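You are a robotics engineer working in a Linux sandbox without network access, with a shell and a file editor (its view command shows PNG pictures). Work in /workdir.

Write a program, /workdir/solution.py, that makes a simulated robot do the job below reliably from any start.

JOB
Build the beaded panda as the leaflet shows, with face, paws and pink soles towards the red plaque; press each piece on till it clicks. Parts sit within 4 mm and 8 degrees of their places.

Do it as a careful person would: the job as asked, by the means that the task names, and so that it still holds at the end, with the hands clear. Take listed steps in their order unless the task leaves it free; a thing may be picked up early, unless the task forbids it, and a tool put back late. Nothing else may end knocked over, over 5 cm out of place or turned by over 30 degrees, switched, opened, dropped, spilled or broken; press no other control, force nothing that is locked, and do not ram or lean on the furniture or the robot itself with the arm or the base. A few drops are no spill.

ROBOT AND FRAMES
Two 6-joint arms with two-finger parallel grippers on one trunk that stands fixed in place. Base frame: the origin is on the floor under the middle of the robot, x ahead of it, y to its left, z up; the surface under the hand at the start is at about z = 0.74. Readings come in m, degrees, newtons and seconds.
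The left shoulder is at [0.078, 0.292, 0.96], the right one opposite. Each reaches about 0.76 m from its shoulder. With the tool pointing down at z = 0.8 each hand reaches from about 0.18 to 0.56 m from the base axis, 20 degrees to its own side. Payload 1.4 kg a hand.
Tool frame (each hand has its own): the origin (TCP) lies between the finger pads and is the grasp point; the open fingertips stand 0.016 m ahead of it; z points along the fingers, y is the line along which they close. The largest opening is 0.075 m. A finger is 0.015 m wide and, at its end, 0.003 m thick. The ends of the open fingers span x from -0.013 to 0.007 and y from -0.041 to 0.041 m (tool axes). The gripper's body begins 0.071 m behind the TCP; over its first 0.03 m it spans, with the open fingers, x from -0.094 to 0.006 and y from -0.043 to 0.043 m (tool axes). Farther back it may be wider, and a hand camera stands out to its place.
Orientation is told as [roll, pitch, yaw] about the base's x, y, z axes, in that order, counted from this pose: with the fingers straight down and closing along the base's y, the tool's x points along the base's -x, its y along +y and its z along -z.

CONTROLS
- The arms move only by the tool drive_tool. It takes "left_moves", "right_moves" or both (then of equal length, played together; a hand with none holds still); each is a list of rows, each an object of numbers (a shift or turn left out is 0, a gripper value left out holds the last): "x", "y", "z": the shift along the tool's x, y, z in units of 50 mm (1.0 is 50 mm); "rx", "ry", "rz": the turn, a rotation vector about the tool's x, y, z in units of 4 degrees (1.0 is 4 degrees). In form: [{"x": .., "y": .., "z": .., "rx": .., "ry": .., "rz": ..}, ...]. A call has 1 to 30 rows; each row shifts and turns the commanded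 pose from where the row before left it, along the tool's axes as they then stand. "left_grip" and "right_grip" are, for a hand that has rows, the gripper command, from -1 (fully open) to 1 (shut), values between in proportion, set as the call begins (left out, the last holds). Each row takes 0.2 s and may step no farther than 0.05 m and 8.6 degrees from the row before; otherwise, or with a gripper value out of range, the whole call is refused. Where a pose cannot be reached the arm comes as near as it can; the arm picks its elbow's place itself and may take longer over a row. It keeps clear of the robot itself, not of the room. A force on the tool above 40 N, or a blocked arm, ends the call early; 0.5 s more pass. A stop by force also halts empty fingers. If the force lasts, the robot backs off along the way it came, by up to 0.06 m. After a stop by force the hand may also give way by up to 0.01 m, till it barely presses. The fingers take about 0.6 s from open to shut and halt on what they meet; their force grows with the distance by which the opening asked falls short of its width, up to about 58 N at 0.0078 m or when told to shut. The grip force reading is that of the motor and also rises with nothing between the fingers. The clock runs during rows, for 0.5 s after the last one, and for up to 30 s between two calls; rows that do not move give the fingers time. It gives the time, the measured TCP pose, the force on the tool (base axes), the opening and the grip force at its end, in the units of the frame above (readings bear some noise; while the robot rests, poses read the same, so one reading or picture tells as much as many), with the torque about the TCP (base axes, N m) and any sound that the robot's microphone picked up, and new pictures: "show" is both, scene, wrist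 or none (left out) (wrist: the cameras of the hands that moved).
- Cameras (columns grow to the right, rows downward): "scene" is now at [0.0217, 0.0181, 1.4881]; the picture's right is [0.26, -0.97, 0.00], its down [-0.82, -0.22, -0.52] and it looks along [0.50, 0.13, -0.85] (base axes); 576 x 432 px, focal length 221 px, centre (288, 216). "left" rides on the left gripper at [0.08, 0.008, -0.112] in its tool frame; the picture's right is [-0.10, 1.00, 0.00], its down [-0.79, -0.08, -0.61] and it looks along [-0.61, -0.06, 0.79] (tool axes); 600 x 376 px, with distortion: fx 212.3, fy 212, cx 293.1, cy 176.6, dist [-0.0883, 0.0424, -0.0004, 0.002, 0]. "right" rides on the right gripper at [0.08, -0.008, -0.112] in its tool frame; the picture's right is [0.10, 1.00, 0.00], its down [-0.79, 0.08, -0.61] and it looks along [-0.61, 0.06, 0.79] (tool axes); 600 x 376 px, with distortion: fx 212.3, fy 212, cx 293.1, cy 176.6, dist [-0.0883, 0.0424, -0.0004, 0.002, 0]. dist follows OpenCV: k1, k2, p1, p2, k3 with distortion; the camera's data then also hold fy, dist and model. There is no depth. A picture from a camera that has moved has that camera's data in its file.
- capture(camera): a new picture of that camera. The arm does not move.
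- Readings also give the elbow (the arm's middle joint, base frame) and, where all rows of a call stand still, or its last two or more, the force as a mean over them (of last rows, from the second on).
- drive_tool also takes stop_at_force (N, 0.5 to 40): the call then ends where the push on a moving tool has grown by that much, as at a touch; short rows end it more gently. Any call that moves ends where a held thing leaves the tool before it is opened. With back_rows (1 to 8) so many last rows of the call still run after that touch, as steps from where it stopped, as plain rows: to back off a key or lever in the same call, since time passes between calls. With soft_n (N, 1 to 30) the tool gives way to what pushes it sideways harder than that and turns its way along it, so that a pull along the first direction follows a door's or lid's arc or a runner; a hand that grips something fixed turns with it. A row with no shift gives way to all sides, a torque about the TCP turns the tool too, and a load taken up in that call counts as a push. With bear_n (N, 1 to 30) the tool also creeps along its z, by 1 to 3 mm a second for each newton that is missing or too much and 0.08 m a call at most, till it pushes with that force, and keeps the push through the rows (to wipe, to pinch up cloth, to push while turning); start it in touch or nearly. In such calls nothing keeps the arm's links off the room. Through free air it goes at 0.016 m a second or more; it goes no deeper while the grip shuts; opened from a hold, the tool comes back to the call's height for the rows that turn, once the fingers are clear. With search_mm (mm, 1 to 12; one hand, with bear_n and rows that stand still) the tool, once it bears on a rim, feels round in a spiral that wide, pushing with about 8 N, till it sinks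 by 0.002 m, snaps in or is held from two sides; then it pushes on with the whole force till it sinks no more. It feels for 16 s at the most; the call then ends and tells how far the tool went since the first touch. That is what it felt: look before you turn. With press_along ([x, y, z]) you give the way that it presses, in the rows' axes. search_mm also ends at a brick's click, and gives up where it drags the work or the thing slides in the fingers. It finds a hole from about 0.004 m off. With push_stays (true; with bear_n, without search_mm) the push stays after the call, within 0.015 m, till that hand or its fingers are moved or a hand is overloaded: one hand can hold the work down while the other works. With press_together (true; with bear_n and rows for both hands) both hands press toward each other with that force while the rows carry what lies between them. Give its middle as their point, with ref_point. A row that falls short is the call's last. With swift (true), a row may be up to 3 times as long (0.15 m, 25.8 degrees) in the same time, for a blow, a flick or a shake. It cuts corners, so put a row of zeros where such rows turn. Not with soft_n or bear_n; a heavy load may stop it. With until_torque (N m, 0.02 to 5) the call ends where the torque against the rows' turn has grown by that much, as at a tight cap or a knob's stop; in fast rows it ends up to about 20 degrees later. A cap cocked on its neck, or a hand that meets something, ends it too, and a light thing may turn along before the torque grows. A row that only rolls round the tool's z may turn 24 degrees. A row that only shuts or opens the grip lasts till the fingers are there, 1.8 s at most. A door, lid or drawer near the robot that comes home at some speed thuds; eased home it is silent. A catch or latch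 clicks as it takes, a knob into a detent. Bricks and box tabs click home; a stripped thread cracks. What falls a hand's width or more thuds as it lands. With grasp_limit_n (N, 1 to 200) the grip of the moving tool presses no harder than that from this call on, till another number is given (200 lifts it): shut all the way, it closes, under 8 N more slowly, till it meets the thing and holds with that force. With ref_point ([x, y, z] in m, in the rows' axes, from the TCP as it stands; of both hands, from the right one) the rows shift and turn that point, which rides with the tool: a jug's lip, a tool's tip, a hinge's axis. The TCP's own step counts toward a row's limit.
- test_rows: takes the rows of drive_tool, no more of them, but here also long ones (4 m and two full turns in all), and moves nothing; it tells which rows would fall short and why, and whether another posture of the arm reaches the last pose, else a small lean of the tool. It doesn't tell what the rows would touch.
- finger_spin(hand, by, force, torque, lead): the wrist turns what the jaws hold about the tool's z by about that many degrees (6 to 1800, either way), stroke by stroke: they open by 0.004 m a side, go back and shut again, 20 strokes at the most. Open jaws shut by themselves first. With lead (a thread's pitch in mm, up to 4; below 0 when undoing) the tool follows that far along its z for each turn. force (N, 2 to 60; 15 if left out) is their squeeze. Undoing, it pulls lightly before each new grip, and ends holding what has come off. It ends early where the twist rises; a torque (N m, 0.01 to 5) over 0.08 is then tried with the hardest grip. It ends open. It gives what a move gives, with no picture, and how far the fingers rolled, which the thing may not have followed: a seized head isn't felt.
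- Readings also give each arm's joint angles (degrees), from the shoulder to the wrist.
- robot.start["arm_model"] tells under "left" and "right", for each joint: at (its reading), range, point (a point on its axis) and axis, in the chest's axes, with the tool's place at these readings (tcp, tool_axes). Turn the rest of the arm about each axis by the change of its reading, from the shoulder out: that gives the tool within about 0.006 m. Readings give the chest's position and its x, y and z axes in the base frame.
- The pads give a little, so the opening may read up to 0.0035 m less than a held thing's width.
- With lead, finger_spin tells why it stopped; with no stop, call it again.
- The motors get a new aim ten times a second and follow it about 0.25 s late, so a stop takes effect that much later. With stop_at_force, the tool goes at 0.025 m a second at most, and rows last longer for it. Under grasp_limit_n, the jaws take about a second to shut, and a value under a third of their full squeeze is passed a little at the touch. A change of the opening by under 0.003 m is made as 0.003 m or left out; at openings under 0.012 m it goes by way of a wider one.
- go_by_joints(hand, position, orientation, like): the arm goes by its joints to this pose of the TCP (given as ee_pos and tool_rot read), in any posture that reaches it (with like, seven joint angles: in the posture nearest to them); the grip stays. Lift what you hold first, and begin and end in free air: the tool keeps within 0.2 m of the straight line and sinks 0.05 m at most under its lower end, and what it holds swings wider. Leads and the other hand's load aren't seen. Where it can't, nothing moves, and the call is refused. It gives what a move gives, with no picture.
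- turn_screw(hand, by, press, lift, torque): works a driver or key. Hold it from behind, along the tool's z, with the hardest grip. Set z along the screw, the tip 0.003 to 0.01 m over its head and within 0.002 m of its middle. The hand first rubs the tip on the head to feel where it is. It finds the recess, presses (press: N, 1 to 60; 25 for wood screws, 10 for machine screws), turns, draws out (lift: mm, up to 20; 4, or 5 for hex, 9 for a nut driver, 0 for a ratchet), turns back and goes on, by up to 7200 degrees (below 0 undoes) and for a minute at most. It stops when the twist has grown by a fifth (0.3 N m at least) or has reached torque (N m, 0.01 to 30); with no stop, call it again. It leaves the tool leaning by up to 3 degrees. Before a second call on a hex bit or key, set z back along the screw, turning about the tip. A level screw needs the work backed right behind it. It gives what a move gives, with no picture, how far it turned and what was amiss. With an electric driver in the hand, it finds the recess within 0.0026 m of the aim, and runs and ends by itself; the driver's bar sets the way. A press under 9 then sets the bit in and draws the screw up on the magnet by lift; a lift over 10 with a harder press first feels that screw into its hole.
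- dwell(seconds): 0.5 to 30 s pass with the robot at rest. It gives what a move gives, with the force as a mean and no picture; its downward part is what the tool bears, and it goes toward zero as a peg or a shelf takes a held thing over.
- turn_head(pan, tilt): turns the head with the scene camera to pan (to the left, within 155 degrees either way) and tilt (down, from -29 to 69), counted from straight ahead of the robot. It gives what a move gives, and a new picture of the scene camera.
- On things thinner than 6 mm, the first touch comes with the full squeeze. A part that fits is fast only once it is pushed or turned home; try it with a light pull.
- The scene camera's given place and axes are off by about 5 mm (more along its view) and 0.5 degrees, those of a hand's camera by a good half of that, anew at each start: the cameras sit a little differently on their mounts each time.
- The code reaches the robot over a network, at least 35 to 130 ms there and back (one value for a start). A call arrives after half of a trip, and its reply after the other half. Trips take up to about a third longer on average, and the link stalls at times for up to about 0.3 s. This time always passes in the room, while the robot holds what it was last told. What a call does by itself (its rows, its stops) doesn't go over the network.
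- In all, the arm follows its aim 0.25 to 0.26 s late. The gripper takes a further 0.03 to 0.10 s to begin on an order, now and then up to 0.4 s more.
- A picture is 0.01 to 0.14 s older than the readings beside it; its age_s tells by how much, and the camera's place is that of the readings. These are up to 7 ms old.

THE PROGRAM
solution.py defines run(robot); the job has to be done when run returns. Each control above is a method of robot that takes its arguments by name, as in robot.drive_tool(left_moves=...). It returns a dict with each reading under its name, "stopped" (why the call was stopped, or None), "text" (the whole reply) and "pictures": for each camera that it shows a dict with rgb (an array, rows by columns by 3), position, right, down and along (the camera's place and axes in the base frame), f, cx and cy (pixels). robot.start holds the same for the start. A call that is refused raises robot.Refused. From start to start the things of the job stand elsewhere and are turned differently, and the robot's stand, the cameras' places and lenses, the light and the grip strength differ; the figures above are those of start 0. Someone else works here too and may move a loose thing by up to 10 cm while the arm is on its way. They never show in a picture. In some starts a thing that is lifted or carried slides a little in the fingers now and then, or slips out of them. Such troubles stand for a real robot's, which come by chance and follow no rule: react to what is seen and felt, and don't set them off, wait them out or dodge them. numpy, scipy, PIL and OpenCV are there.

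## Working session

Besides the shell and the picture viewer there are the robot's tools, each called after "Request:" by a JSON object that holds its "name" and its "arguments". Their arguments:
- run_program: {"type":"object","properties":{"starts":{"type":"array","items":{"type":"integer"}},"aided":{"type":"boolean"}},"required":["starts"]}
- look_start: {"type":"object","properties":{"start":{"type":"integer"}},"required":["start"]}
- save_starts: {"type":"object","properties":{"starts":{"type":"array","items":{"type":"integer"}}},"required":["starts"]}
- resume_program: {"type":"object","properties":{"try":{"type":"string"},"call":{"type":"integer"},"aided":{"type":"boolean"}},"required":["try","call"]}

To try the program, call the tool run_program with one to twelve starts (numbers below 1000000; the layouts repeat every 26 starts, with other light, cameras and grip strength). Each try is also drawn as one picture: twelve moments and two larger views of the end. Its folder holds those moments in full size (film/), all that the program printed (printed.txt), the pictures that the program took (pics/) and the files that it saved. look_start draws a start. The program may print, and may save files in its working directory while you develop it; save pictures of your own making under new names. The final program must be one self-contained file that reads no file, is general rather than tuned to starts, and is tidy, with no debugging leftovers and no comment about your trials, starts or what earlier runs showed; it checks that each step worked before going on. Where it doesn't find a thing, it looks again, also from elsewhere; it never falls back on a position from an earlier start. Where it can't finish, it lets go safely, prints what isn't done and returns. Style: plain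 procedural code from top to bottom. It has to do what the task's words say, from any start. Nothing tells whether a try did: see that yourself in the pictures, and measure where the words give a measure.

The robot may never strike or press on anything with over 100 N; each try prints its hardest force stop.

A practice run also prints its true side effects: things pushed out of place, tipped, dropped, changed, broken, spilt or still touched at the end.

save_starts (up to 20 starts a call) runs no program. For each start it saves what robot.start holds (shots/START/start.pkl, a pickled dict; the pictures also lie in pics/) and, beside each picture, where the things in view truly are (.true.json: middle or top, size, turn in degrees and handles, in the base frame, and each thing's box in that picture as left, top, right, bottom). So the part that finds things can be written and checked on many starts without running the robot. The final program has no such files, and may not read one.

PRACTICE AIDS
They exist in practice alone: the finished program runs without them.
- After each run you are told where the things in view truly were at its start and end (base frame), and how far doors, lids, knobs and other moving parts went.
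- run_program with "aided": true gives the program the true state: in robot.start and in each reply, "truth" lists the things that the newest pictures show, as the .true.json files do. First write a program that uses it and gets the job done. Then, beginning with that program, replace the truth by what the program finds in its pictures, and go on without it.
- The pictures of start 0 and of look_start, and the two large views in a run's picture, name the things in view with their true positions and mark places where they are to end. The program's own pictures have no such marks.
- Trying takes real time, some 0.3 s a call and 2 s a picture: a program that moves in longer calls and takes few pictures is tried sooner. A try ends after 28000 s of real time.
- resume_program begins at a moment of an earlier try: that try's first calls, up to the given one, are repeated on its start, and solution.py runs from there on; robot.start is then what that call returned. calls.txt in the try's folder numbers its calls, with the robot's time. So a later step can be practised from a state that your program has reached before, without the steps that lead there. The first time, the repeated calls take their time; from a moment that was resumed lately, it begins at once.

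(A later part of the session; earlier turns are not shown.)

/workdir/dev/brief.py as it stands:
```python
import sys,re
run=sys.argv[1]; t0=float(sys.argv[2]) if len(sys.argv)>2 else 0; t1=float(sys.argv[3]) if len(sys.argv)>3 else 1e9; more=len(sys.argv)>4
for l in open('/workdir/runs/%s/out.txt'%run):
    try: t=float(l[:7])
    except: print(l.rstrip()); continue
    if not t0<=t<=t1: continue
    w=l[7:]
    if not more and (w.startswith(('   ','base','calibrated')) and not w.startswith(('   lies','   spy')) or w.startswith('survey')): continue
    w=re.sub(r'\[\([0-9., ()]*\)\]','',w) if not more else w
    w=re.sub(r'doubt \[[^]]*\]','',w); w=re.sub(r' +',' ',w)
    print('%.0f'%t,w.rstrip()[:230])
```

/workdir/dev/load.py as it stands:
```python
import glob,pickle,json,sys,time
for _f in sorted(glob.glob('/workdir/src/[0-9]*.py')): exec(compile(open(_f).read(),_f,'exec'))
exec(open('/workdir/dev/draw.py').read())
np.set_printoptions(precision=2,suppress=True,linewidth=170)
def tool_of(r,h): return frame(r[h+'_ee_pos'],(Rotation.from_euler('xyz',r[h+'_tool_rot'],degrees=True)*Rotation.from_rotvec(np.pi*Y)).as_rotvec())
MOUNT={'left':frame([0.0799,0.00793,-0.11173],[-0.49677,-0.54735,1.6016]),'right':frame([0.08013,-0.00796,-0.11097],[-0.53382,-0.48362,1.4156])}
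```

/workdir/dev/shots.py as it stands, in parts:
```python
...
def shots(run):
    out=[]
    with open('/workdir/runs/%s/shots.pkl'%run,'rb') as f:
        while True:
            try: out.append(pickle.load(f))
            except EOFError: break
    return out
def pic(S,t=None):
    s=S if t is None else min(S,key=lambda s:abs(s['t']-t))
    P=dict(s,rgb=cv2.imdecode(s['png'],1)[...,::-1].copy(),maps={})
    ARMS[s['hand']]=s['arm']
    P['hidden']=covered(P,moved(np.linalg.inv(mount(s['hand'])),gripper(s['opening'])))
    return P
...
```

```bash
cd /workdir; python dev/brief.py 031_start9 150 | cut -c1-200; echo; python dev/brief.py 031_start6 150 | cut -c1-200
```

```text
178 DROPPED stalk at [493.1 91.7 919.9] base [530.1 167.6 740. ] yaw -88.2 {((0.562, 0.064, 0.748), 93)}
182 PRINT the held thing left the tool
191 plan lying stalk NONE
226 located left lying stalk [558. 61.7 743.6] yaw 124.3 TRUE-est [ 4. 2.3 -6.6] yaw -2.3 tilt 93
226 plan lying stalk left 126.2 None grasp [-70.7 35. ] [ 428. -160.5 745.3] yaw -165.0 tilt 90 -> 90
247 PRINT the fingers did not close on the stalk
257 plan lying stalk left 57.9 None grasp [10. 30.] [398. -39.5 745.3] yaw 15.0 tilt 90 -> 90
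287 located left lying stalk [557. 37.7 742.4] yaw 131.1 TRUE-est [ 2. 2.3 -4.4] yaw -10.1 tilt 93
287 plan lying stalk right 32.6 None grasp [41.1 40. ] [ 398. -160.5 745.3] yaw 165.0 tilt 90 -> 90
297 plan lying stalk left 82.9 None grasp [-3.9 30. ] [368. 99.5 745.3] yaw 165.0 tilt 90 -> 90
335 located left lying stalk [556.6 37.8 742.3] yaw 130.9 TRUE-est [ 2.4 2.2 -4.3] yaw -9.9 tilt 93
335 plan lying stalk right 32.5 None grasp [40.9 40. ] [ 398. -160.5 745.3] yaw 165.0 tilt 90 -> 90
345 plan lying stalk left 82.9 None grasp [-4.1 30. ] [368. 99.5 745.3] yaw 165.0 tilt 90 -> 90
385 located left lying stalk [557.4 38. 741.7] yaw 131.0 TRUE-est [ 1.6 2. -3.7] yaw -10.0 tilt 93
385 plan lying stalk right 32.6 None grasp [41. 40.] [ 398. -160.5 745.3] yaw 165.0 tilt 90 -> 90
395 plan lying stalk left 82.9 None grasp [-4. 30.] [368. 99.5 745.3] yaw 165.0 tilt 90 -> 90
431 located left lying stalk [557.8 39.4 742.9] yaw 130.7 TRUE-est [ 1.2 0.6 -4.9] yaw -9.7 tilt 93
431 plan lying stalk right 32.8 None grasp [40.7 40. ] [ 398. -160.5 745.3] yaw 165.0 tilt 90 -> 90
442 plan lying stalk left 82.9 None grasp [-4.3 30. ] [368. 99.5 745.3] yaw 165.0 tilt 90 -> 90
477 located left lying stalk [555.9 37.9 743. ] yaw 131.3 TRUE-est [ 3.1 2.1 -5. ] yaw -10.3 tilt 93
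477 plan lying stalk right 32.5 None grasp [41.3 40. ] [ 398. -160.5 745.3] yaw 165.0 tilt 90 -> 90
487 plan lying stalk left 57.9 None grasp [11.3 35. ] [398. -41.5 745.3] yaw 15.0 tilt 90 -> 90
528 located left lying stalk [557. 37.7 741.5] yaw 130.6 TRUE-est [ 2. 2.3 -3.5] yaw -9.6 tilt 93
528 plan lying stalk right 32.6 None grasp [40.6 40. ] [ 398. -160.5 745.3] yaw 165.0 tilt 90 -> 90
538 plan lying stalk left 82.9 None grasp [-4.4 30. ] [368. 99.5 745.3] yaw 165.0 tilt 90 -> 90
579 located left lying stalk [558.4 39. 741.5] yaw 131.2 TRUE-est [ 0.6 1. -3.5] yaw -10.2 tilt 93
579 plan lying stalk right 32.9 None grasp [41.2 40. ] [ 398. -160.5 745.3] yaw 165.0 tilt 90 -> 90
589 plan lying stalk left 82.9 None grasp [-3.8 30. ] [366. 107.5 745.3] yaw 165.0 tilt 90 -> 90
626 located left lying stalk [557.6 38.7 741.9] yaw 130.5 TRUE-est [ 1.4 1.3 -3.9] yaw -9.5 tilt 93
626 plan lying stalk right 32.7 None grasp [40.5 40. ] [ 398. -160.5 745.3] yaw 165.0 tilt 90 -> 90
636 plan lying stalk left 82.9 None grasp [-4.5 30. ] [366. 107.5 745.3] yaw 165.0 tilt 90 -> 90
674 located left lying stalk [557.5 38.7 742.3] yaw 130.6 TRUE-est [ 1.5 1.3 -4.3] yaw -9.6 tilt 93
674 plan lying stalk right 32.7 None grasp [40.6 40. ] [ 398. -160.5 745.3] yaw 165.0 tilt 90 -> 90
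684 plan lying stalk left 57.9 None grasp [10.6 35. ] [398. -41.5 745.3] yaw 15.0 tilt 90 -> 90
716 located left lying stalk [557.8 37.4 741.8] yaw 131.2 TRUE-est [ 1.2 2.6 -3.8] yaw -10.2 tilt 93
716 plan lying stalk right 32.7 None grasp [41.2 40. ] [ 398. -160.5 745.3] yaw 165.0 tilt 90 -> 90
726 plan lying stalk left 82.9 None grasp [-3.8 30. ] [366. 107.5 745.3] yaw 165.0 tilt 90 -> 90
761 located left lying stalk [557.2 36.6 741.9] yaw 131.6 TRUE-est [ 1.8 3.4 -3.9] yaw -10.6 tilt 93
761 plan lying stalk right 32.5 None grasp [41.6 40. ] [ 398. -160.5 745.3] yaw 165.0 tilt 90 -> 90
772 plan lying stalk left 84.5 None grasp [-3.4 25. ] [366. 107.5 745.3] yaw 165.0 tilt 90 -> 90
808 located left lying stalk [558.2 38.9 741.9] yaw 130.5 TRUE-est [ 0.8 1.1 -3.9] yaw -9.5 tilt 93
808 plan lying stalk right 32.9 None grasp [40.5 40. ] [ 398. -160.5 745.3] yaw 165.0 tilt 90 -> 90
817 plan lying stalk left 82.9 None grasp [-4.5 30. ] [366. 107.5 745.3] yaw 165.0 tilt 90 -> 90
852 located left lying stalk [557. 38.3 742.9] yaw 130.6 TRUE-est [ 2. 1.7 -4.9] yaw -9.6 tilt 93
852 plan lying stalk right 32.6 None grasp [40.6 40. ] [ 398. -160.5 745.3] yaw 165.0 tilt 90 -> 90
861 plan lying stalk left 82.9 None grasp [-4.4 30. ] [368. 99.5 745.3] yaw 165.0 tilt 90 -> 90
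902 located left lying stalk [556.9 38.1 741.9] yaw 130.9 TRUE-est [ 2.1 1.9 -3.9] yaw -9.9 tilt 93
902 plan lying stalk right 32.6 None grasp [40.9 40. ] [ 398. -160.5 745.3] yaw 165.0 tilt 90 -> 90
912 plan lying stalk left 57.9 None grasp [10.9 35. ] [398. -41.5 745.3] yaw 15.0 tilt 90 -> 90
944 located left lying stalk [558.4 38.9 741.1] yaw 130.3 TRUE-est [ 0.6 1.1 -3.1] yaw -9.3 tilt 93
944 plan lying stalk right 32.9 None grasp [40.3 40. ] [ 398. -160.5 745.3] yaw 165.0 tilt 90 -> 90
954 plan lying stalk left 82.9 None grasp [-4.7 30. ] [368. 99.5 745.3] yaw 165.0 tilt 90 -> 90
990 located left lying stalk [556.9 38.5 742.8] yaw 131.2 TRUE-est [ 2.1 1.5 -4.8] yaw -10.2 tilt 93
990 plan lying stalk right 32.6 None grasp [41.2 40. ] [ 398. -160.5 745.3] yaw 165.0 tilt 90 -> 90
999 plan lying stalk left 84.1 None grasp [-3.8 25. ] [368. 99.5 745.3] yaw 165.0 tilt 90 -> 90
1036 located left lying stalk [557.6 38. 741.2] yaw 130.8 TRUE-est [ 1.4 2. -3.2] yaw -9.8 tilt 93
1036 plan lying stalk right 32.7 None grasp [40.8 40. ] [ 398. -160.5 745.3] yaw 165.0 tilt 90 -> 90
1045 plan lying stalk left 82.9 None grasp [-4.2 30. ] [368. 99.5 745.3] yaw 165.0 tilt 90 -> 90
1080 located left lying stalk [556.8 38.1 742. ] yaw 130.8 TRUE-est [ 2.2 1.9 -4. ] yaw -9.8 tilt 93
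1080 plan lying stalk right 32.6 None grasp [40.8 40. ] [ 398. -160.5 745.3] yaw 165.0 tilt 90 -> 90
1091 plan lying stalk left 57.9 None grasp [10.8 35. ] [398. -41.5 745.3] yaw 15.0 tilt 90 -> 90
1124 located left lying stalk [557.9 38.5 741.7] yaw 131.1 TRUE-est [ 1.1 1.5 -3.7] yaw -10.1 tilt 93
1124 plan lying stalk right 32.8 None grasp [41.1 40. ] [ 398. -160.5 745.3] yaw 165.0 tilt 90 -> 90
1134 plan lying stalk left 82.9 None grasp [-3.9 30. ] [368. 99.5 745.3] yaw 165.0 tilt 90 -> 90
1175 located left lying stalk [556.8 37.6 741.9] yaw 130.8 TRUE-est [ 2.2 2.4 -3.9] yaw -9.8 tilt 93
1175 plan lying stalk right 32.6 None grasp [40.8 40. ] [ 398. -160.5 745.3] yaw 165.0 tilt 90 -> 90
1185 plan lying stalk left 82.9 None grasp [-4.2 30. ] [368. 99.5 745.3] yaw 165.0 tilt 90 -> 90
1220 located left lying stalk [557.6 38.7 741.2] yaw 130.7 TRUE-est [ 1.4 1.3 -3.2] yaw -9.7 tilt 93
1220 plan lying stalk right 32.7 None grasp [40.7 40. ] [ 398. -160.5 745.3] yaw 165.0 tilt 90 -> 90
1229 plan lying stalk left 57.9 None grasp [10.7 45. ] [398. -41.5 745.3] yaw 15.0 tilt 90 -> 90
1268 located left lying stalk [557.7 38.6 741.1] yaw 130.7 TRUE-est [ 1.3 1.4 -3.1] yaw -9.7 tilt 93
1268 plan lying stalk right 32.7 None grasp [40.7 40. ] [ 398. -160.5 745.3] yaw 165.0 tilt 90 -> 90
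1278 plan lying stalk left 82.9 None grasp [-4.3 30. ] [368. 99.5 745.3] yaw 165.0 tilt 90 -> 90
1312 located left lying stalk [557.1 38.1 742.2] yaw 130.7 TRUE-est [ 1.9 1.9 -4.2] yaw -9.7 tilt 93
1312 plan lying stalk right 32.6 None grasp [40.7 40. ] [ 398. -160.5 745.3] yaw 165.0 tilt 90 -> 90
1321 plan lying stalk left 82.9 None grasp [-4.3 30. ] [368. 99.5 745.3] yaw 165.0 tilt 90 -> 90
1355 located left lying stalk [556.2 37.4 742.4] yaw 130.5 TRUE-est [ 2.8 2.6 -4.4] yaw -9.5 tilt 93
1355 plan lying stalk right 32.5 None grasp [40.5 40. ] [ 398. -160.5 745.3] yaw 165.0 tilt 90 -> 90
1366 plan lying stalk left 82.9 None grasp [-4.5 30. ] [368. 99.5 745.3] yaw 165.0 tilt 90 -> 90
1398 located left lying stalk [557.5 39.3 741.6] yaw 130.6 TRUE-est [ 1.5 0.7 -3.6] yaw -9.6 tilt 93
1398 plan lying stalk right 32.8 None grasp [40.6 40. ] [ 398. -160.5 745.3] yaw 165.0 tilt 90 -> 90
1406 plan lying stalk left 82.9 None grasp [-4.4 30. ] [366. 107.5 745.3] yaw 165.0 tilt 90 -> 90
1440 located left lying stalk [557.4 36.7 741.7] yaw 131.3 TRUE-est [ 1.6 3.3 -3.7] yaw -10.3 tilt 93
1440 plan lying stalk right 32.6 None grasp [41.3 40. ] [ 398. -160.5 745.3] yaw 165.0 tilt 90 -> 90
1450 PRINT Not done: stalk, sprig
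1450 RESULT [('stalk', [(50, -13, 22)]), ('sprig', [(50, -13, 138)])] ['stalk', 'sprig']

151 located left lying stalk [455.5 22.1 742. ] yaw -171.6 TRUE-est [ 4.5 -0.1 -4. ] yaw 179.6 tilt 90
151 plan lying stalk right 40.6 None grasp [113.4 35. ] [ 377. -233. 745.3] yaw -0.0 tilt 90 -> 90
161 plan lying stalk left 82.9 None grasp [-36.6 20. ] [ 313.3 -191.9 745.3] yaw 150.0 tilt 90 -> 90
195 located left lying stalk [455.6 21.8 742.6] yaw -171.5 TRUE-est [ 4.4 0.2 -4.6] yaw 179.5 tilt 90
195 plan lying stalk right 40.6 None grasp [113.5 35. ] [ 377. -233. 745.3] yaw -0.0 tilt 90 -> 90
205 plan lying stalk NONE
242 located left lying stalk [455.7 22. 742. ] yaw -171.6 TRUE-est [ 4.3 0. -4. ] yaw 179.6 tilt 90
242 plan lying stalk right 40.6 None grasp [113.4 35. ] [ 377. -233. 745.3] yaw -0.0 tilt 90 -> 90
252 plan lying stalk NONE
289 located left lying stalk [455.6 20.8 741.5] yaw -171.5 TRUE-est [ 4.4 1.2 -3.5] yaw 179.5 tilt 90
289 plan lying stalk right 40.6 None grasp [113.5 35. ] [ 377. -233. 745.3] yaw -0.0 tilt 90 -> 90
299 plan lying stalk left 82.9 None grasp [-36.5 20. ] [ 313.3 -191.9 745.3] yaw 150.0 tilt 90 -> 90
333 located left lying stalk [457. 21. 741.9] yaw -171.4 TRUE-est [ 3. 1. -3.9] yaw 179.4 tilt 90
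333 plan lying stalk right 40.6 None grasp [113.6 25. ] [ 392. -235.5 745.3] yaw -15.0 tilt 90 -> 90
344 plan lying stalk NONE
384 located left lying stalk [455.8 22.5 742.2] yaw -171.5 TRUE-est [ 4.2 -0.5 -4.2] yaw 179.5 tilt 90
384 plan lying stalk right 40.6 None grasp [113.5 35. ] [ 377. -233. 745.3] yaw -0.0 tilt 90 -> 90
393 plan lying stalk NONE
430 located left lying stalk [456.7 21.9 742.8] yaw -171.8 TRUE-est [ 3.3 0.1 -4.8] yaw 179.8 tilt 90
430 plan lying stalk right 40.6 None grasp [113.2 30. ] [ 377. -233. 745.3] yaw -0.0 tilt 90 -> 90
441 plan lying stalk NONE
480 located left lying stalk [455.5 22. 741.7] yaw -171.6 TRUE-est [ 4.5 -0. -3.7] yaw 179.6 tilt 90
480 plan lying stalk right 40.6 None grasp [113.4 35. ] [ 377. -233. 745.3] yaw -0.0 tilt 90 -> 90
490 plan lying stalk NONE
527 located left lying stalk [457.2 21.9 742.5] yaw -171.3 TRUE-est [ 2.8 0.1 -4.5] yaw 179.3 tilt 90
527 plan lying stalk right 40.6 None grasp [113.7 30. ] [ 377. -233. 745.3] yaw -0.0 tilt 90 -> 90
537 plan lying stalk NONE
572 located left lying stalk [455.9 21.3 741.2] yaw -171.7 TRUE-est [ 4.1 0.7 -3.2] yaw 179.7 tilt 90
572 plan lying stalk right 40.6 None grasp [113.3 30. ] [ 377. -233. 745.3] yaw -0.0 tilt 90 -> 90
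582 plan lying stalk left 82.9 None grasp [-36.7 20. ] [ 313.3 -191.9 745.3] yaw 150.0 tilt 90 -> 90
624 located left lying stalk [455. 21.4 742.3] yaw -171.6 TRUE-est [ 5. 0.6 -4.3] yaw 179.6 tilt 90
624 plan lying stalk right 40.6 None grasp [113.4 35. ] [ 377. -233. 745.3] yaw -0.0 tilt 90 -> 90
635 plan lying stalk left 82.9 None grasp [-36.6 20. ] [ 313.3 -191.9 745.3] yaw 150.0 tilt 90 -> 90
671 located left lying stalk [456. 21.9 741.2] yaw -171.7 TRUE-est [ 4. 0.1 -3.2] yaw 179.7 tilt 90
671 plan lying stalk right 40.6 None grasp [113.3 25. ] [ 392. -235.5 745.3] yaw -15.0 tilt 90 -> 90
680 plan lying stalk NONE
712 located left lying stalk [456. 21.7 742.8] yaw -171.6 TRUE-est [ 4. 0.3 -4.8] yaw 179.6 tilt 90
712 plan lying stalk right 40.6 None grasp [113.4 30. ] [ 377. -233. 745.3] yaw -0.0 tilt 90 -> 90
722 plan lying stalk NONE
757 located left lying stalk [455.5 22.1 742.3] yaw -171.7 TRUE-est [ 4.5 -0.1 -4.3] yaw 179.7 tilt 90
757 plan lying stalk right 40.6 None grasp [113.3 35. ] [ 377. -233. 745.3] yaw -0.0 tilt 90 -> 90
767 plan lying stalk NONE
800 located left lying stalk [455.3 21. 742.3] yaw -171.6 TRUE-est [ 4.7 1. -4.3] yaw 179.6 tilt 90
800 plan lying stalk right 40.6 None grasp [113.4 35. ] [ 377. -233. 745.3] yaw -0.0 tilt 90 -> 90
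811 plan lying stalk left 82.9 None grasp [-36.6 20. ] [ 313.3 -191.9 745.3] yaw 150.0 tilt 90 -> 90
847 located left lying stalk [456.5 21.3 742.3] yaw -171.7 TRUE-est [ 3.5 0.7 -4.3] yaw 179.7 tilt 90
847 plan lying stalk right 40.6 None grasp [113.3 25. ] [ 392. -235.5 745.3] yaw -15.0 tilt 90 -> 90
855 plan lying stalk left 82.9 None grasp [-36.7 20. ] [ 313.3 -191.9 745.3] yaw 150.0 tilt 90 -> 90
890 located left lying stalk [455.7 22.3 742.2] yaw -171.8 TRUE-est [ 4.3 -0.3 -4.2] yaw 179.8 tilt 90
890 plan lying stalk right 40.6 None grasp [113.2 35. ] [ 377. -233. 745.3] yaw -0.0 tilt 90 -> 90
900 plan lying stalk NONE
937 located left lying stalk [455.7 21.3 741.5] yaw -171.7 TRUE-est [ 4.3 0.7 -3.5] yaw 179.7 tilt 90
937 plan lying stalk right 40.6 None grasp [113.3 35. ] [ 377. -233. 745.3] yaw -0.0 tilt 90 -> 90
947 plan lying stalk NONE
980 located left lying stalk [454.7 21.5 742.7] yaw -171.5 TRUE-est [ 5.3 0.5 -4.7] yaw 179.5 tilt 90
980 plan lying stalk right 40.6 None grasp [113.5 35. ] [ 377. -233. 745.3] yaw -0.0 tilt 90 -> 90
990 plan lying stalk left 82.9 None grasp [-36.5 20. ] [ 313.3 -191.9 745.3] yaw 150.0 tilt 90 -> 90
1028 located left lying stalk [456.3 22. 742.2] yaw -171.3 TRUE-est [ 3.7 0. -4.2] yaw 179.3 tilt 90
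1028 plan lying stalk right 40.6 None grasp [113.7 25. ] [ 392. -235.5 745.3] yaw -15.0 tilt 90 -> 90
1038 plan lying stalk right 40.6 None grasp [113.7 25. ] [ 390. -235.5 745.3] yaw -15.0 tilt 90 -> 90
1089 plan lying stalk NONE
1128 located left lying stalk [455.7 21.6 742.3] yaw -171.5 TRUE-est [ 4.3 0.4 -4.3] yaw 179.5 tilt 90
1128 plan lying stalk right 40.6 None grasp [113.5 35. ] [ 377. -233. 745.3] yaw -0.0 tilt 90 -> 90
1138 plan lying stalk NONE
1174 located left lying stalk [455. 22. 741.9] yaw -171.7 TRUE-est [ 5. 0. -3.9] yaw 179.7 tilt 90
1174 plan lying stalk left 58.0 None grasp [-51.7 -5. ] [457.9 411.3 745.3] yaw -120.0 tilt 90 -> 90
1196 PRINT the fingers did not close on the stalk
1205 plan lying stalk left 57.9 None grasp [-25. 25.] [405. 501. 745.3] yaw 0.0 tilt 90 -> 90
1238 located left lying stalk [477.9 25.3 742.5] yaw -143.7 TRUE-est [ 4.1 -0.3 -3.5] yaw 179.7 tilt 90
1238 plan lying stalk left 1.5 None grasp [-53.7 30. ] [405. 441. 740.] yaw 30.0 tilt 90 -> 0
1286 put down [405. 441. 740.] yaw 30.0 0
1292 plan standing stalk left 0.0 (50, -13, 22) grasp [90. 20.] [ 50. -13. 22.] yaw 0.0 tilt 0 -> 0
1337 located left standing stalk [405.4 443.1 740.3] yaw 30.0 TRUE-est [ 9.6 -6.1 -0.3] yaw -0.0 tilt 0
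1337 plan standing stalk left 0.0 (50, -13, 22) grasp [90. 20.] [ 50. -13. 22.] yaw 0.0 tilt 0 -> 0
1397 PRESSED ON [ 50. -13. 22.] yaw 0.0
1410 plan sprig left 1.3 (50, -13, 138) grasp [-15. 30.] [ 50. -13. 138.] yaw 120.0 tilt 0 -> 0
1448 located left sprig [551.9 -20.6 741. ] yaw 30.5 TRUE-est [ 2.5 0.3 -1. ] yaw -0.5 tilt 0
1448 plan sprig left 1.3 (50, -13, 138) grasp [-29.5 30. ] [ 50. -13. 138.] yaw 120.0 tilt 0 -> 0
1475 DROPPED sprig at [512.6 4.2 900.7] base [558.8 111.8 740. ] yaw -92.9 {((0.433, -0.055, 0.755), 121)}
1478 PRINT the held thing left the tool
1487 plan sprig left 1.3 (50, -13, 138) grasp [-36. 30.] [ 50. -13. 138.] yaw 120.0 tilt 0 -> 0
1525  lies sprig -1.2 121
1525 FALLEN left sprig [420.1 -41.5 761.2] yaw -169.4 tilt 120 TRUE sprig off [ 7.9 -3.3 0.2] tilt 121 yaw -64.0
1525 plan sprig right 13.1 None grasp [115.8 45. ] [ 338.7 -141.2 745.6] yaw 24.3 tilt 120 -> 35
1536 TIME
1536 PRINT Not done: sprig
1536 RESULT [('sprig', [(50, -13, 138)])] []
```

```bash
cd /workdir; python dev/brief.py 031_start6 1175 1197 m | cut -c1-200; python dev/brief.py 031_start6 1240 1290 m | cut -c1-200;  python dev/brief.py 031_start9 227 248 m | cut -c1-200; echo;  python dev/brief.py 031_start0 150 | cut -c1-170
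```

```text
1180  update stalk [454.3 21.6 742.3] yaw -171.7 vs track [-0.6 -0.3 0.4] match 1.00 n 81 strain 1 TRUE-est [ 5.7 0.4 -4.3] yaw -0.3 tilt 90
1184  sink to 16.0 True off [ 0.6 -2.1 18.9] F [2.9, -2.1, 0.2]
1186  update stalk [454.2 21.8 742.1] yaw -171.7 vs track [-0.6 -0.1 0.2] match 1.00 n 76 strain 1 TRUE-est [ 5.8 0.2 -4.1] yaw -0.3 tilt 90
1188  sink to 0.0 True off [ 0.1 -0.1 7.9] F [1.6, -1.1, 4.9]
1196 PRINT the fingers did not close on the stalk
1245  update stalk [477. 24.8 742.9] yaw -143.6 vs track [-0.8 -0.4 0.3] match 1.00 n 66 strain 0 TRUE-est [ 5. 0.2 -3.9] yaw -0.4 tilt 90
1249  sink to 16.0 True off [ 0.1 0.5 16.4] F [-0.3, 0.1, 0.8]
1250  update stalk [476.3 24.4 743.3] yaw -143.7 vs track [-1.5 -0.7 0.6] match 0.96 n 54 strain 1 TRUE-est [ 5.7 0.6 -4.3] yaw -0.3 tilt 90
1252  sink to 0.0 True off [-1.3 0.1 -0.3] F [-2.0, 1.4, 1.4]
1260  load stalk w 10.4 shift(tool) [ 0. -1.1 -0.1] turn(tool) [ 0.3 -0.1 0.5] match 0.88 n 17 TRUE-est [-30. 50.6 -10.9] yaw 3.4 tilt 89
1278  sink to 8.0 True off [-0.7 -0.3 8.3] F [-0.2, -0.5, -0.1]
1282  sink to -14.0 False off [ 0.6 0.3 -0.6] F [-1.4, -0.4, 2.2]
1286 put down [405. 441. 740.] yaw 30.0 0
233  update stalk [558.1 63.3 743.8] yaw 124.5 vs track [0.2 1.6 0.1] match 0.87 n 102 strain 4 TRUE-est [ 3.9 0.7 -6.8] yaw -2.5 tilt 93
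237  sink to 16.0 True off [ 0.3 -0.5 16.4] F [1.8, -0.1, 0.3]
238  update stalk [558.1 62.8 744. ] yaw 124.4 vs track [0.4 1.2 0.2] match 0.73 n 98 strain 2 TRUE-est [ 3.9 1.2 -7. ] yaw -2.4 tilt 93
240  sink to 0.0 True off [0.2 0.6 1.1] F [-0.5, 0.4, 0.5]
247 PRINT the fingers did not close on the stalk

170 located left standing stalk [498.3 156.5 740.5] yaw 0.0 TRUE-est [-2.3 2.5 -0.5] yaw -0.0 tilt 0
170 plan standing stalk left 0.0 (50, -13, 22) grasp [ 0. 10.] [ 50. -13. 22.] yaw 0.0 tilt 0 -> 0
208 PRESSED ON [ 50. -13. 22.] yaw 0.0
219 plan sprig left 0.0 (50, -13, 138) grasp [-3. 20.] [ 50. -13. 138.] yaw 0.0 tilt 0 -> 0
264 located left sprig [509.6 40.2 741.7] yaw 87.6 TRUE-est [-1.9 0.9 -1.7] yaw 0.4 tilt 0
264 plan sprig left 0.0 (50, -13, 138) grasp [-2.4 20. ] [ 50. -13. 138.] yaw 0.0 tilt 0 -> 0
288 DROPPED sprig at [489. 50.9 864.2] base [446.3 234.6 740. ] yaw 13.7 {((0.527, 0.175, 0.755), 121)}
292 PRINT the held thing left the tool
300 plan sprig left 2.1 (50, -13, 138) grasp [-60. 20.] [ 50. -13. 138.] yaw 120.0 tilt 0 -> 0
341  lies sprig -5.2 122
341 FALLEN left sprig [522.5 185.4 759.2] yaw -170.2 tilt 122 TRUE sprig off [-0.5 -0.5 2.6] tilt 121 yaw -63.0
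341 plan sprig left 35.2 None grasp [-63.4 20. ] [335.1 -2.3 756.6] yaw 146.2 tilt 122 -> 97
384 put down [335.1 -2.3 756.6] yaw 146.2 97
393 plan sprig right 5.0 None grasp [60. 45.] [ 399.3 -242.8 741. ] yaw 14.4 tilt 97 -> 12
446 plan sprig right 4.0 None grasp [60. 45.] [ 399.3 -242.8 741. ] yaw 14.4 tilt 97 -> 12
485  lies sprig -inf False
485 PRINT the sprig is not where it seemed to be
494 plan sprig left 1.0 (50, -13, 138) grasp [-30. 20.] [ 50. -13. 138.] yaw 0.0 tilt 0 -> 0
531  lies sprig -1.4 0
531 FALLEN left sprig [346.7 15.3 743.9] yaw 59.8 tilt 1 TRUE sprig off [ 3.2 7.7 -3.9] tilt 0 yaw 60.0
563 located left sprig [346.9 17.2 741.5] yaw 59.8 TRUE-est [-0.1 0.2 -1.5] yaw 0.2 tilt 0
563 plan sprig left 0.0 (50, -13, 138) grasp [-30.2 20. ] [ 50. -13. 138.] yaw 0.0 tilt 0 -> 0
619 PRESSED ON [ 50. -13. 138.] yaw 0.0
629 PRINT The panda is built.
629 RESULT [] []
```

```bash
cd /workdir; f(){ python dev/brief.py $1 $2 $3 | grep -v -E "^[0-9]+ (plan|located)" | cut -c1-170; echo; }; f 031_start3 100 2000; f 031_start2 100 2000; f 031_start8 100 2000; f 031_start7 250 2000
```

```text
106 DROPPED stalk at [437.1 -91.1 916.7] base [418.3 101.4 740. ] yaw -74.7 {((0.421, -0.091, 0.802), 0)}
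109 PRINT the held thing left the tool
191 DROPPED stalk at [421.1 18.9 919. ] base [418.7 101.7 740. ] yaw -74.7 {((0.406, 0.009, 0.802), 0)}
194 PRINT the held thing left the tool
286 PRESSED ON [ 50. -13. 22.] yaw 0.0
378 DROPPED sprig at [456.1 -97.8 883. ] base [418.7 101.4 740. ] yaw -75.1 {((0.619, -0.088, 0.753), 0)}
382 PRINT the held thing left the tool
485  lies sprig -18.2 166
485 PRINT the sprig is not where it seemed to be
493 SEARCH sprig 0 [([0.619, -0.088, 0.753], 0)]
505  spy sprig True sprig(624,-92,740)0.32 holder!(468,-135,740)0.61
547  lies sprig -15.4 0
547 PRINT the sprig is not where it seemed to be
556 SEARCH sprig 1 [([0.619, -0.088, 0.753], 0)]
567  spy sprig True sprig(618,-65,740)0.35 holder!(468,-135,740)0.61
618  lies sprig -inf False
618 PRINT the sprig is not where it seemed to be
628 SEARCH sprig 2 [([0.619, -0.088, 0.753], 0)]
638  spy sprig True sprig(629,-83,740)0.30 holder!(468,-135,740)0.61
678  lies sprig -14.4 72
678 PRINT the sprig is not where it seemed to be
771  lies sprig -7.9 0
771 FALLEN right sprig [623.8 -92.8 736.4] yaw 63.7 tilt 0 TRUE sprig off [-4.8 4.8 3.6] tilt 0 yaw -55.0
860 PRESSED ON [ 50. -13. 138.] yaw 120.0
874 PRINT The panda is built.
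874 RESULT [] []

102 DROPPED body at [534.3 310.5 836.7] base [568. 166. 740.] yaw -133.0 {((0.578, 0.587, 0.769), 0)}
106 PRINT the held thing left the tool
137  lies body 0.3 0
137  lies head -7.1 40
137 FALLEN left body [584.4 582.8 738.2] yaw 1.0 tilt 2 TRUE body off [-6.9 3.7 6.3] tilt 0 yaw -52.0
214 PRESSED ON [-12. 2. 22.] yaw 0.0
340 put down [ 323. -111. 740.] yaw -150.0 0
402 DROPPED yoke at [ 337.5 -109.5 836.3] base [565.8 167.5 740. ] yaw -132.2 {((0.377, -0.088, 0.753), 0)}
405 PRINT the held thing left the tool
453  lies yoke -0.3 0
453 FALLEN left yoke [ 388.6 -103. 742.7] yaw -166.8 tilt 1 TRUE yoke off [-11.7 15. 2.3] tilt 0 yaw -167.0
526 PRESSED ON [-12. 2. 72.5] yaw 0.0
593 DROPPED head at [446.9 239.2 840.8] base [565.8 168. 740. ] yaw -132.3 {((0.402, 0.068, 0.757), 136)}
596 PRINT the held thing left the tool
638  lies head -4.2 135
638 FALLEN left head [405. 78.6 779.1] yaw 23.9 tilt 134 TRUE head off [-8.6 3.2 -7.7] tilt 136 yaw 22.0
682  lies head -5.7 138
682 FALLEN right head [403.5 82. 781.7] yaw 17.7 tilt 138 TRUE head off [-6.4 -1.1 -9.3] tilt 136 yaw 22.0
725 put down [317.9 -99.8 753.5] yaw 17.6 53
747 PRINT the head is not where it seemed to be
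796  lies head -3.7 121
796 FALLEN right head [307.8 -67.3 774.9] yaw -3.8 tilt 117 TRUE head off [-4.3 6.8 -3.5] tilt 120 yaw -1.0
850  lies head -2.3 125
850 FALLEN left head [311.6 -71.7 776.7] yaw -3.0 tilt 121 TRUE head off [-8. 12.1 -3.9] tilt 120 yaw -1.0
899 put down [414.5 51.6 745.6] yaw 167.6 36
940  lies head -3.4 54
940 FALLEN left head [408.8 45.7 750.3] yaw 165.7 tilt 48 TRUE head off [-11.7 2.4 4.8] tilt 52 yaw 165.0
984 put down [ 318.9 -114.6 740. ] yaw 175.1 0
1028  lies head 0.9 0
1028 FALLEN left head [ 317.6 -112.9 742.9] yaw 170.8 tilt 2 TRUE head off [-9.1 9.2 1.4] tilt 0 yaw 170.0
1098 PRESSED ON [-12. 2. 91.7] yaw 0.0
1110 PRINT The panda is built.
1110 RESULT [] []

140  lies body 0.5 0
140  lies head -7.7 155
140 FALLEN left body [362.5 362.2 738.5] yaw 0.6 tilt 0 TRUE body off [-5.6 -0.2 6. ] tilt 0 yaw -25.0
191 DROPPED body at [416.7 320.5 835.2] base [492.5 220.7 740. ] yaw -102.2 {((0.408, 0.28, 0.767), 88)}
194 PRINT the held thing left the tool
234  lies body -6.2 89
234  lies head -10.3 54
234 FALLEN left body [381.6 282.6 767.6] yaw 87.4 tilt 89 TRUE body off [ 2.1 0.2 -1. ] tilt 88 yaw -93.0
281 put down [352.1 98.3 742.9] yaw 108.0 14
322  lies body -2.1 0
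322  lies head -7.3 130
322 FALLEN left body [356. 93.1 740.9] yaw 1.0 tilt 1 TRUE body off [-4.1 3.2 3.6] tilt 0 yaw -91.0
395 PRESSED ON [-12. 2. 22.] yaw 0.0
464 DROPPED yoke at [494.4 186. 859.6] base [493.4 220.4 740. ] yaw -102.5 {((0.465, 0.087, 0.754), 143)}
468 PRINT the held thing left the tool
508  lies yoke -7.1 140
508 FALLEN left yoke [477.7 94.3 763.4] yaw 157.9 tilt 142 TRUE yoke off [-7.9 -6.3 -3.1] tilt 143 yaw 159.0
547 put down [381.8 83.7 756.8] yaw 103.3 57
594  lies yoke -inf False
594 PRINT the yoke is not where it seemed to be
646  lies yoke -5.8 142
646 FALLEN left yoke [338.5 38.2 763.8] yaw -149.0 tilt 143 TRUE yoke off [ 2.7 -5. -3.4] tilt 144 yaw -150.0
691 put down [395.4 79.8 760.9] yaw -166.8 73
737  lies yoke -2.2 0
737 FALLEN left yoke [395.5 82.6 741.2] yaw -108.4 tilt 1 TRUE yoke off [-12.7 6.3 3.8] tilt 0 yaw -108.0
798 PRESSED ON [-12. 2. 72.5] yaw 0.0
860 DROPPED head at [431.7 241.2 870.1] base [491.7 220.4 740. ] yaw -102.5 {((0.367, 0.203, 0.757), 134)}
864 PRINT the held thing left the tool
901  lies head -4.5 137
901 FALLEN left head [387.1 208.2 778.9] yaw -66.0 tilt 134 TRUE head off [-6.7 1.2 -7.4] tilt 134 yaw -67.0
994  lies head -6.1 137
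994 FALLEN right head [385.4 206.4 781. ] yaw -67.4 tilt 136 TRUE head off [-4.5 0.8 -9.2] tilt 134 yaw -67.0
1036 put down [ 358. -137.7 752.3] yaw 9.7 51
1080  lies head -inf False
1080 PRINT the head is not where it seemed to be
1130  lies head -4.7 62
1130 FALLEN left head [ 358.6 -135.2 757.2] yaw 8.2 tilt 58 TRUE head off [-0.2 8.7 -0.1] tilt 57 yaw 8.0
1172 put down [385. 72.2 740. ] yaw 159.8 0
1221  lies head 1.1 0
1221 FALLEN left head [384.5 72.6 741.5] yaw 159.8 tilt 2 TRUE head off [-2.6 5.8 2.9] tilt 0 yaw 159.0
1311 PRESSED ON [-12. 2. 91.7] yaw 0.0
1323 PRINT The panda is built.
1323 RESULT [] []

342 DROPPED foot at [504.5 21.7 882.7] base [509.1 61.5 740. ] yaw -1.4 {((0.417, -0.035, 0.751), 0), ((0.339, 0.216, 0.752), 80)}
345 PRINT the held thing left the tool
391  lies foot 0.0 0
391 FALLEN right foot [414.7 -26.8 741.4] yaw -83.2 tilt 1 TRUE foot off [ 2.5 -8.1 0.2] tilt 0 yaw -83.0
449 DROPPED foot at [412.5 -28.3 882.6] base [509.9 60.4 740. ] yaw -1.5 {((0.528, 0.27, 0.751), 0), ((0.339, 0.216, 0.752), 80)}
452 PRINT the held thing left the tool
494  lies foot -1.0 0
494 FALLEN left foot [525.3 280.2 740.9] yaw 67.1 tilt 2 TRUE foot off [ 2.6 -10. 0.7] tilt 0 yaw 65.0
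594 PRESSED ON [-34. -38. 22.] yaw 0.0
645  lies foot -1.3 75
645 FALLEN left foot [338.9 236.5 750.4] yaw -131.3 tilt 72 TRUE foot off [ 2.5 -11.9 -1.3] tilt 80 yaw -154.0
681 put down [283.6 118. 747.9] yaw -137.9 56
732  lies foot -1.3 66
732 FALLEN left foot [284.9 119.8 750.8] yaw -138.8 tilt 60 TRUE foot off [ 3.7 -10.4 -1.5] tilt 57 yaw -141.0
769 put down [343. 69. 740.] yaw -164.4 0
818  lies foot -0.7 0
818 FALLEN left foot [341.7 70.6 742. ] yaw -168.8 tilt 2 TRUE foot off [ 2.5 -8.4 -0.4] tilt 0 yaw -169.0
882 put down [347. 61. 740.] yaw -45.0 0
931  lies foot -0.7 0
931 FALLEN right foot [346.3 59.4 742. ] yaw -47.1 tilt 2 TRUE foot off [ 3.9 -8.2 -0.4] tilt 0 yaw -47.0
1018 PRESSED ON [ 10. -38. 22.] yaw 0.0
1094 DROPPED tail at [421.9 188.4 815.3] base [509.8 61.2 740. ] yaw -1.3 {((0.462, 0.352, 0.75), 73)}
1097 PRINT the held thing left the tool
1139  lies tail -1.7 0
1139 FALLEN left tail [459.7 362.2 742.5] yaw -0.2 tilt 0 TRUE tail off [ 2.3 -10.2 -1.5] tilt 73 yaw -97.0
1210 PRINT the tail has slid in the fingers
1245 put down [391. 189. 740.] yaw 120.0 0
1283  lies tail 0.5 118
1283 FALLEN left tail [361.8 168.5 756.1] yaw 84.4 tilt 117 TRUE tail off [ 3.2 -8.9 -2.9] tilt 111 yaw -117.0
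1327 put down [344.6 75.2 743.9] yaw -28.3 52
1375  lies tail -1.0 117
1375 FALLEN left tail [333.9 71.3 756.7] yaw 140.1 tilt 117 TRUE tail off [ 2.4 -9.5 -3.6] tilt 111 yaw 71.0
1416 put down [343.4 73.1 741.6] yaw 164.1 32
1466  lies tail -1.0 0
1466 FALLEN left tail [344.2 76.4 742.2] yaw 0.0 tilt 0 TRUE tail off [ 2.8 -8.4 -2.2] tilt 0 yaw -121.0
1600 PRINT the tail does not go on
1610 PRINT stopped in row 12 (left hand): the held thing left the tool; the commanded pose is now the measured one
1614 TIME
1614 PRINT Not done: tail
1614 RESULT [('tail', [(-12, 44, 22)])] []
```

```bash
cd /workdir; python dev/brief.py 031_start4 80 800 | cut -c1-190;  python dev/brief.py 031_start7 1520 1612 m | cut -c1-170 | grep -v sink
```

```text
83 located left body [271.1 123.4 740.9] yaw -0.0 TRUE-est [ 5.9 3.6 -0.9] yaw 0.0 tilt 0
83 plan body left 0.0 (-12, 2, 22) grasp [-105. 20.] [-12. 2. 22.] yaw 0.0 tilt 0 -> 0
116 DROPPED body at [447.3 45.1 823.8] base [460.3 42.6 740. ] yaw 16.2 {((0.516, 0.105, 0.791), 0)}
120 PRINT the held thing left the tool
128 plan body left 0.0 (-12, 2, 22) grasp [36. 10.] [-12. 2. 22.] yaw 0.0 tilt 0 -> 0
160  lies body -10.7 45
160 PRINT the head is not where it seemed to be
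167 plan body left 1.5 (-12, 2, 22) grasp [30. 10.] [-12. 2. 22.] yaw 0.0 tilt 0 -> 0
183 PRINT the body is not where it seemed to be
191 plan body left 0.0 (-12, 2, 22) grasp [36. 10.] [-12. 2. 22.] yaw 0.0 tilt 0 -> 0
225  lies body -17.4 31
225 PRINT the head is not where it seemed to be
232 SEARCH body 0 [([0.516, 0.105, 0.791], 0)]
242  spy body False
253  spy body False
263  spy body False
277 plan body left 1.5 (-12, 2, 22) grasp [30. 10.] [-12. 2. 22.] yaw 0.0 tilt 0 -> 0
294 PRINT the body is not where it seemed to be
301 SEARCH body 1 [([0.516, 0.105, 0.791], 0)]
352 SEARCH body 1 [([0.516, 0.105, 0.791], 0)]
366  spy body False
378  spy body True body(553,143,740)0.32
392 plan body left 2.2 (-12, 2, 22) grasp [30. 30.] [-12. 2. 22.] yaw 0.0 tilt 0 -> 0
409 PRINT the body is not where it seemed to be
417 SEARCH body 2 [([0.516, 0.105, 0.791], 0)]
425  spy body False
437  spy body False
448  spy body False
463 SEARCH body 3 [([0.516, 0.105, 0.791], 0)]
472  spy body False
483  spy body False
494  spy body False
506 SEARCH body 4 [([0.516, 0.105, 0.791], 0)]
563 SEARCH body 4 [([0.516, 0.105, 0.791], 0)]
576  spy body False
589  spy body False
601  spy body False
614 SEARCH body 5 [([0.516, 0.105, 0.791], 0)]
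623  spy body False
634  spy body False
651  spy body False
663 SEARCH body 6 [([0.516, 0.105, 0.791], 0)]
671  spy body False
684  spy body False
693  spy body False
701 SEARCH body 7 [([0.516, 0.105, 0.791], 0)]
713  spy body False
724  spy body False
738  spy body False
750 SEARCH body 8 [([0.516, 0.105, 0.791], 0)]
762  spy body False
775  spy body False
784  spy body False
798 SEARCH body 9 [([0.516, 0.105, 0.791], 0)]
1522  update plinth [509.5 61.8 739.2] yaw -1.2 vs track [-0.4 -0.5 -0. ] match 0.75 n 126 strain 2 TRUE-est [ 2.5 -8.8 0.8] yaw -0.8 tilt 0
1527  update plinth [509.5 61.4 739.6] yaw -1.2 vs track [-0.3 -0.6 0.1] match 0.70 n 90 strain 2 TRUE-est [ 2.5 -8.4 0.4] yaw -0.8 tilt 0
1535  update plinth [509.4 60.9 739.8] yaw -1.3 vs track [-0.3 -0.9 0.2] match 0.70 n 87 strain 3 TRUE-est [ 2.6 -7.9 0.2] yaw -0.7 tilt 0
1543  update plinth [509.5 61.3 739.7] yaw -1.2 vs track [-0.2 -0.4 0.1] match 0.69 n 89 strain 1 TRUE-est [ 2.5 -8.3 0.3] yaw -0.8 tilt 0
1551  update plinth [510.2 62.4 739.6] yaw -1.1 vs track [ 0.4 0.6 -0.1] match 0.64 n 87 strain 1 TRUE-est [ 1.8 -9.4 0.4] yaw -0.9 tilt 0
1558  update plinth [509.6 61.9 739.5] yaw -1.2 vs track [-0.1 0.2 -0.1] match 0.69 n 87 strain 0 TRUE-est [ 2.4 -8.9 0.5] yaw -0.8 tilt 0
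1566  update plinth [508.9 60.9 739.5] yaw -1.3 vs track [-0.8 -0.8 -0.1] match 0.70 n 86 strain 2 TRUE-est [ 3.1 -7.9 0.5] yaw -0.7 tilt 0
1575  update plinth [509. 60.4 739.8] yaw -1.4 vs track [-0.6 -1.2 0.1] match 0.72 n 92 strain 3 TRUE-est [ 3. -7.4 0.2] yaw -0.6 tilt 0
1584  update plinth [509.4 61.1 739.6] yaw -1.3 vs track [-0.2 -0.4 -0.1] match 0.64 n 86 strain 0 TRUE-est [ 2.6 -8.1 0.4] yaw -0.7 tilt 0
1592  update plinth [509. 60.4 739.8] yaw -1.4 vs track [-0.6 -1.1 0. ] match 0.70 n 91 strain 2 TRUE-est [ 3. -7.4 0.2] yaw -0.6 tilt 0
1600  update plinth [509.7 61.7 739.7] yaw -1.2 vs track [ 0.1 0.2 -0.1] match 0.71 n 85 strain 0 TRUE-est [ 2.3 -8.7 0.3] yaw -0.8 tilt 0
1600 PRINT the tail does not go on
1610  send left 23 ['heard: thud', 'stopped in row 12 (left hand): the held thing left the tool; the commanded pose is now the measured one'] F [0.9, 0.8, 0.6] w 0.0
1610 PRINT stopped in row 12 (left hand): the held thing left the tool; the commanded pose is now the measured one
```

```bash
cd /workdir; python dev/brief.py 031_start7 1466 1545 m | cut -c1-190 | grep -v update; cat > /tmp/v.py <<'E'
exec(open('dev/shots.py').read())
S=shots('031_start7'); S4=shots('031_start4')
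ims=[pic(S,t)['rgb'] for t in (1505,1527)]+[pic(S4,t)['rgb'] for t in (366,378)]
cv2.imwrite('/tmp/m.png',np.vstack([np.hstack(ims[:2]),np.hstack(ims[2:])])[...,::-1])
E
python /tmp/v.py
```

```text
1466  lies tail -1.0 0
1466 FALLEN left tail [344.2 76.4 742.2] yaw 0.0 tilt 0 [(0.71, 1), (0.82, 0), (0.76, 0), (0.75, 0), (0.89, 1), (0.89, 0)] TRUE tail off [ 2.8 -8.4 -2.2] tilt 0 yaw -121.0
1479 base left [510.2 62.6 739.1] yaw -1.0 2 [(0.93, 3), (0.98, 1)] TRUE-est [ 1.8 -9.6 0.9] yaw -1.0 tilt 0
1500 located left tail [344.1 76.4 740.4] yaw 0.0 [(1.0, 0), (1.0, 1), (1.0, 1), (1.0, 2), (0.86, 0)] TRUE-est [ 2.9 -8.4 -0.4] yaw -0.0 tilt 0
1500 plan tail left 1.5 (-12, 44, 22) grasp [-90. 20.] [-12. 44. 22.] yaw 0.0 tilt 0 -> 0
1507  sink to 16.0 True off [ 0.8 -0.1 14.7] F [1.9, 0.1, -0.1]
1511  sink to 0.0 True off [-0.2 -0.1 0.1] F [-0.1, -0.6, 0.8]
1517  load tail w 18.5 shift(tool) [-0.4 -0.1 -0. ] turn(tool) [ 0. -0. -0.] match 0.92 n 12 TRUE-est [ 2.4 -8.8 -1.4] yaw -0.2 tilt 0
1526  sink to 18.0 True off [-0.8 -0.4 18.5] F [-0.8, 1.0, 0.2]
1528  sink to 12.0 True off [ 0.4 0. 11.7] F [-0.8, 0.4, -0.5]
1533  sink to -2.0 False off [2.5 0.1 9.2] F [-0.3, -0.9, -1.0]
1541  sink to -2.0 False off [ 0.2 -0.5 7.8] F [3.5, -0.2, 1.5]
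```

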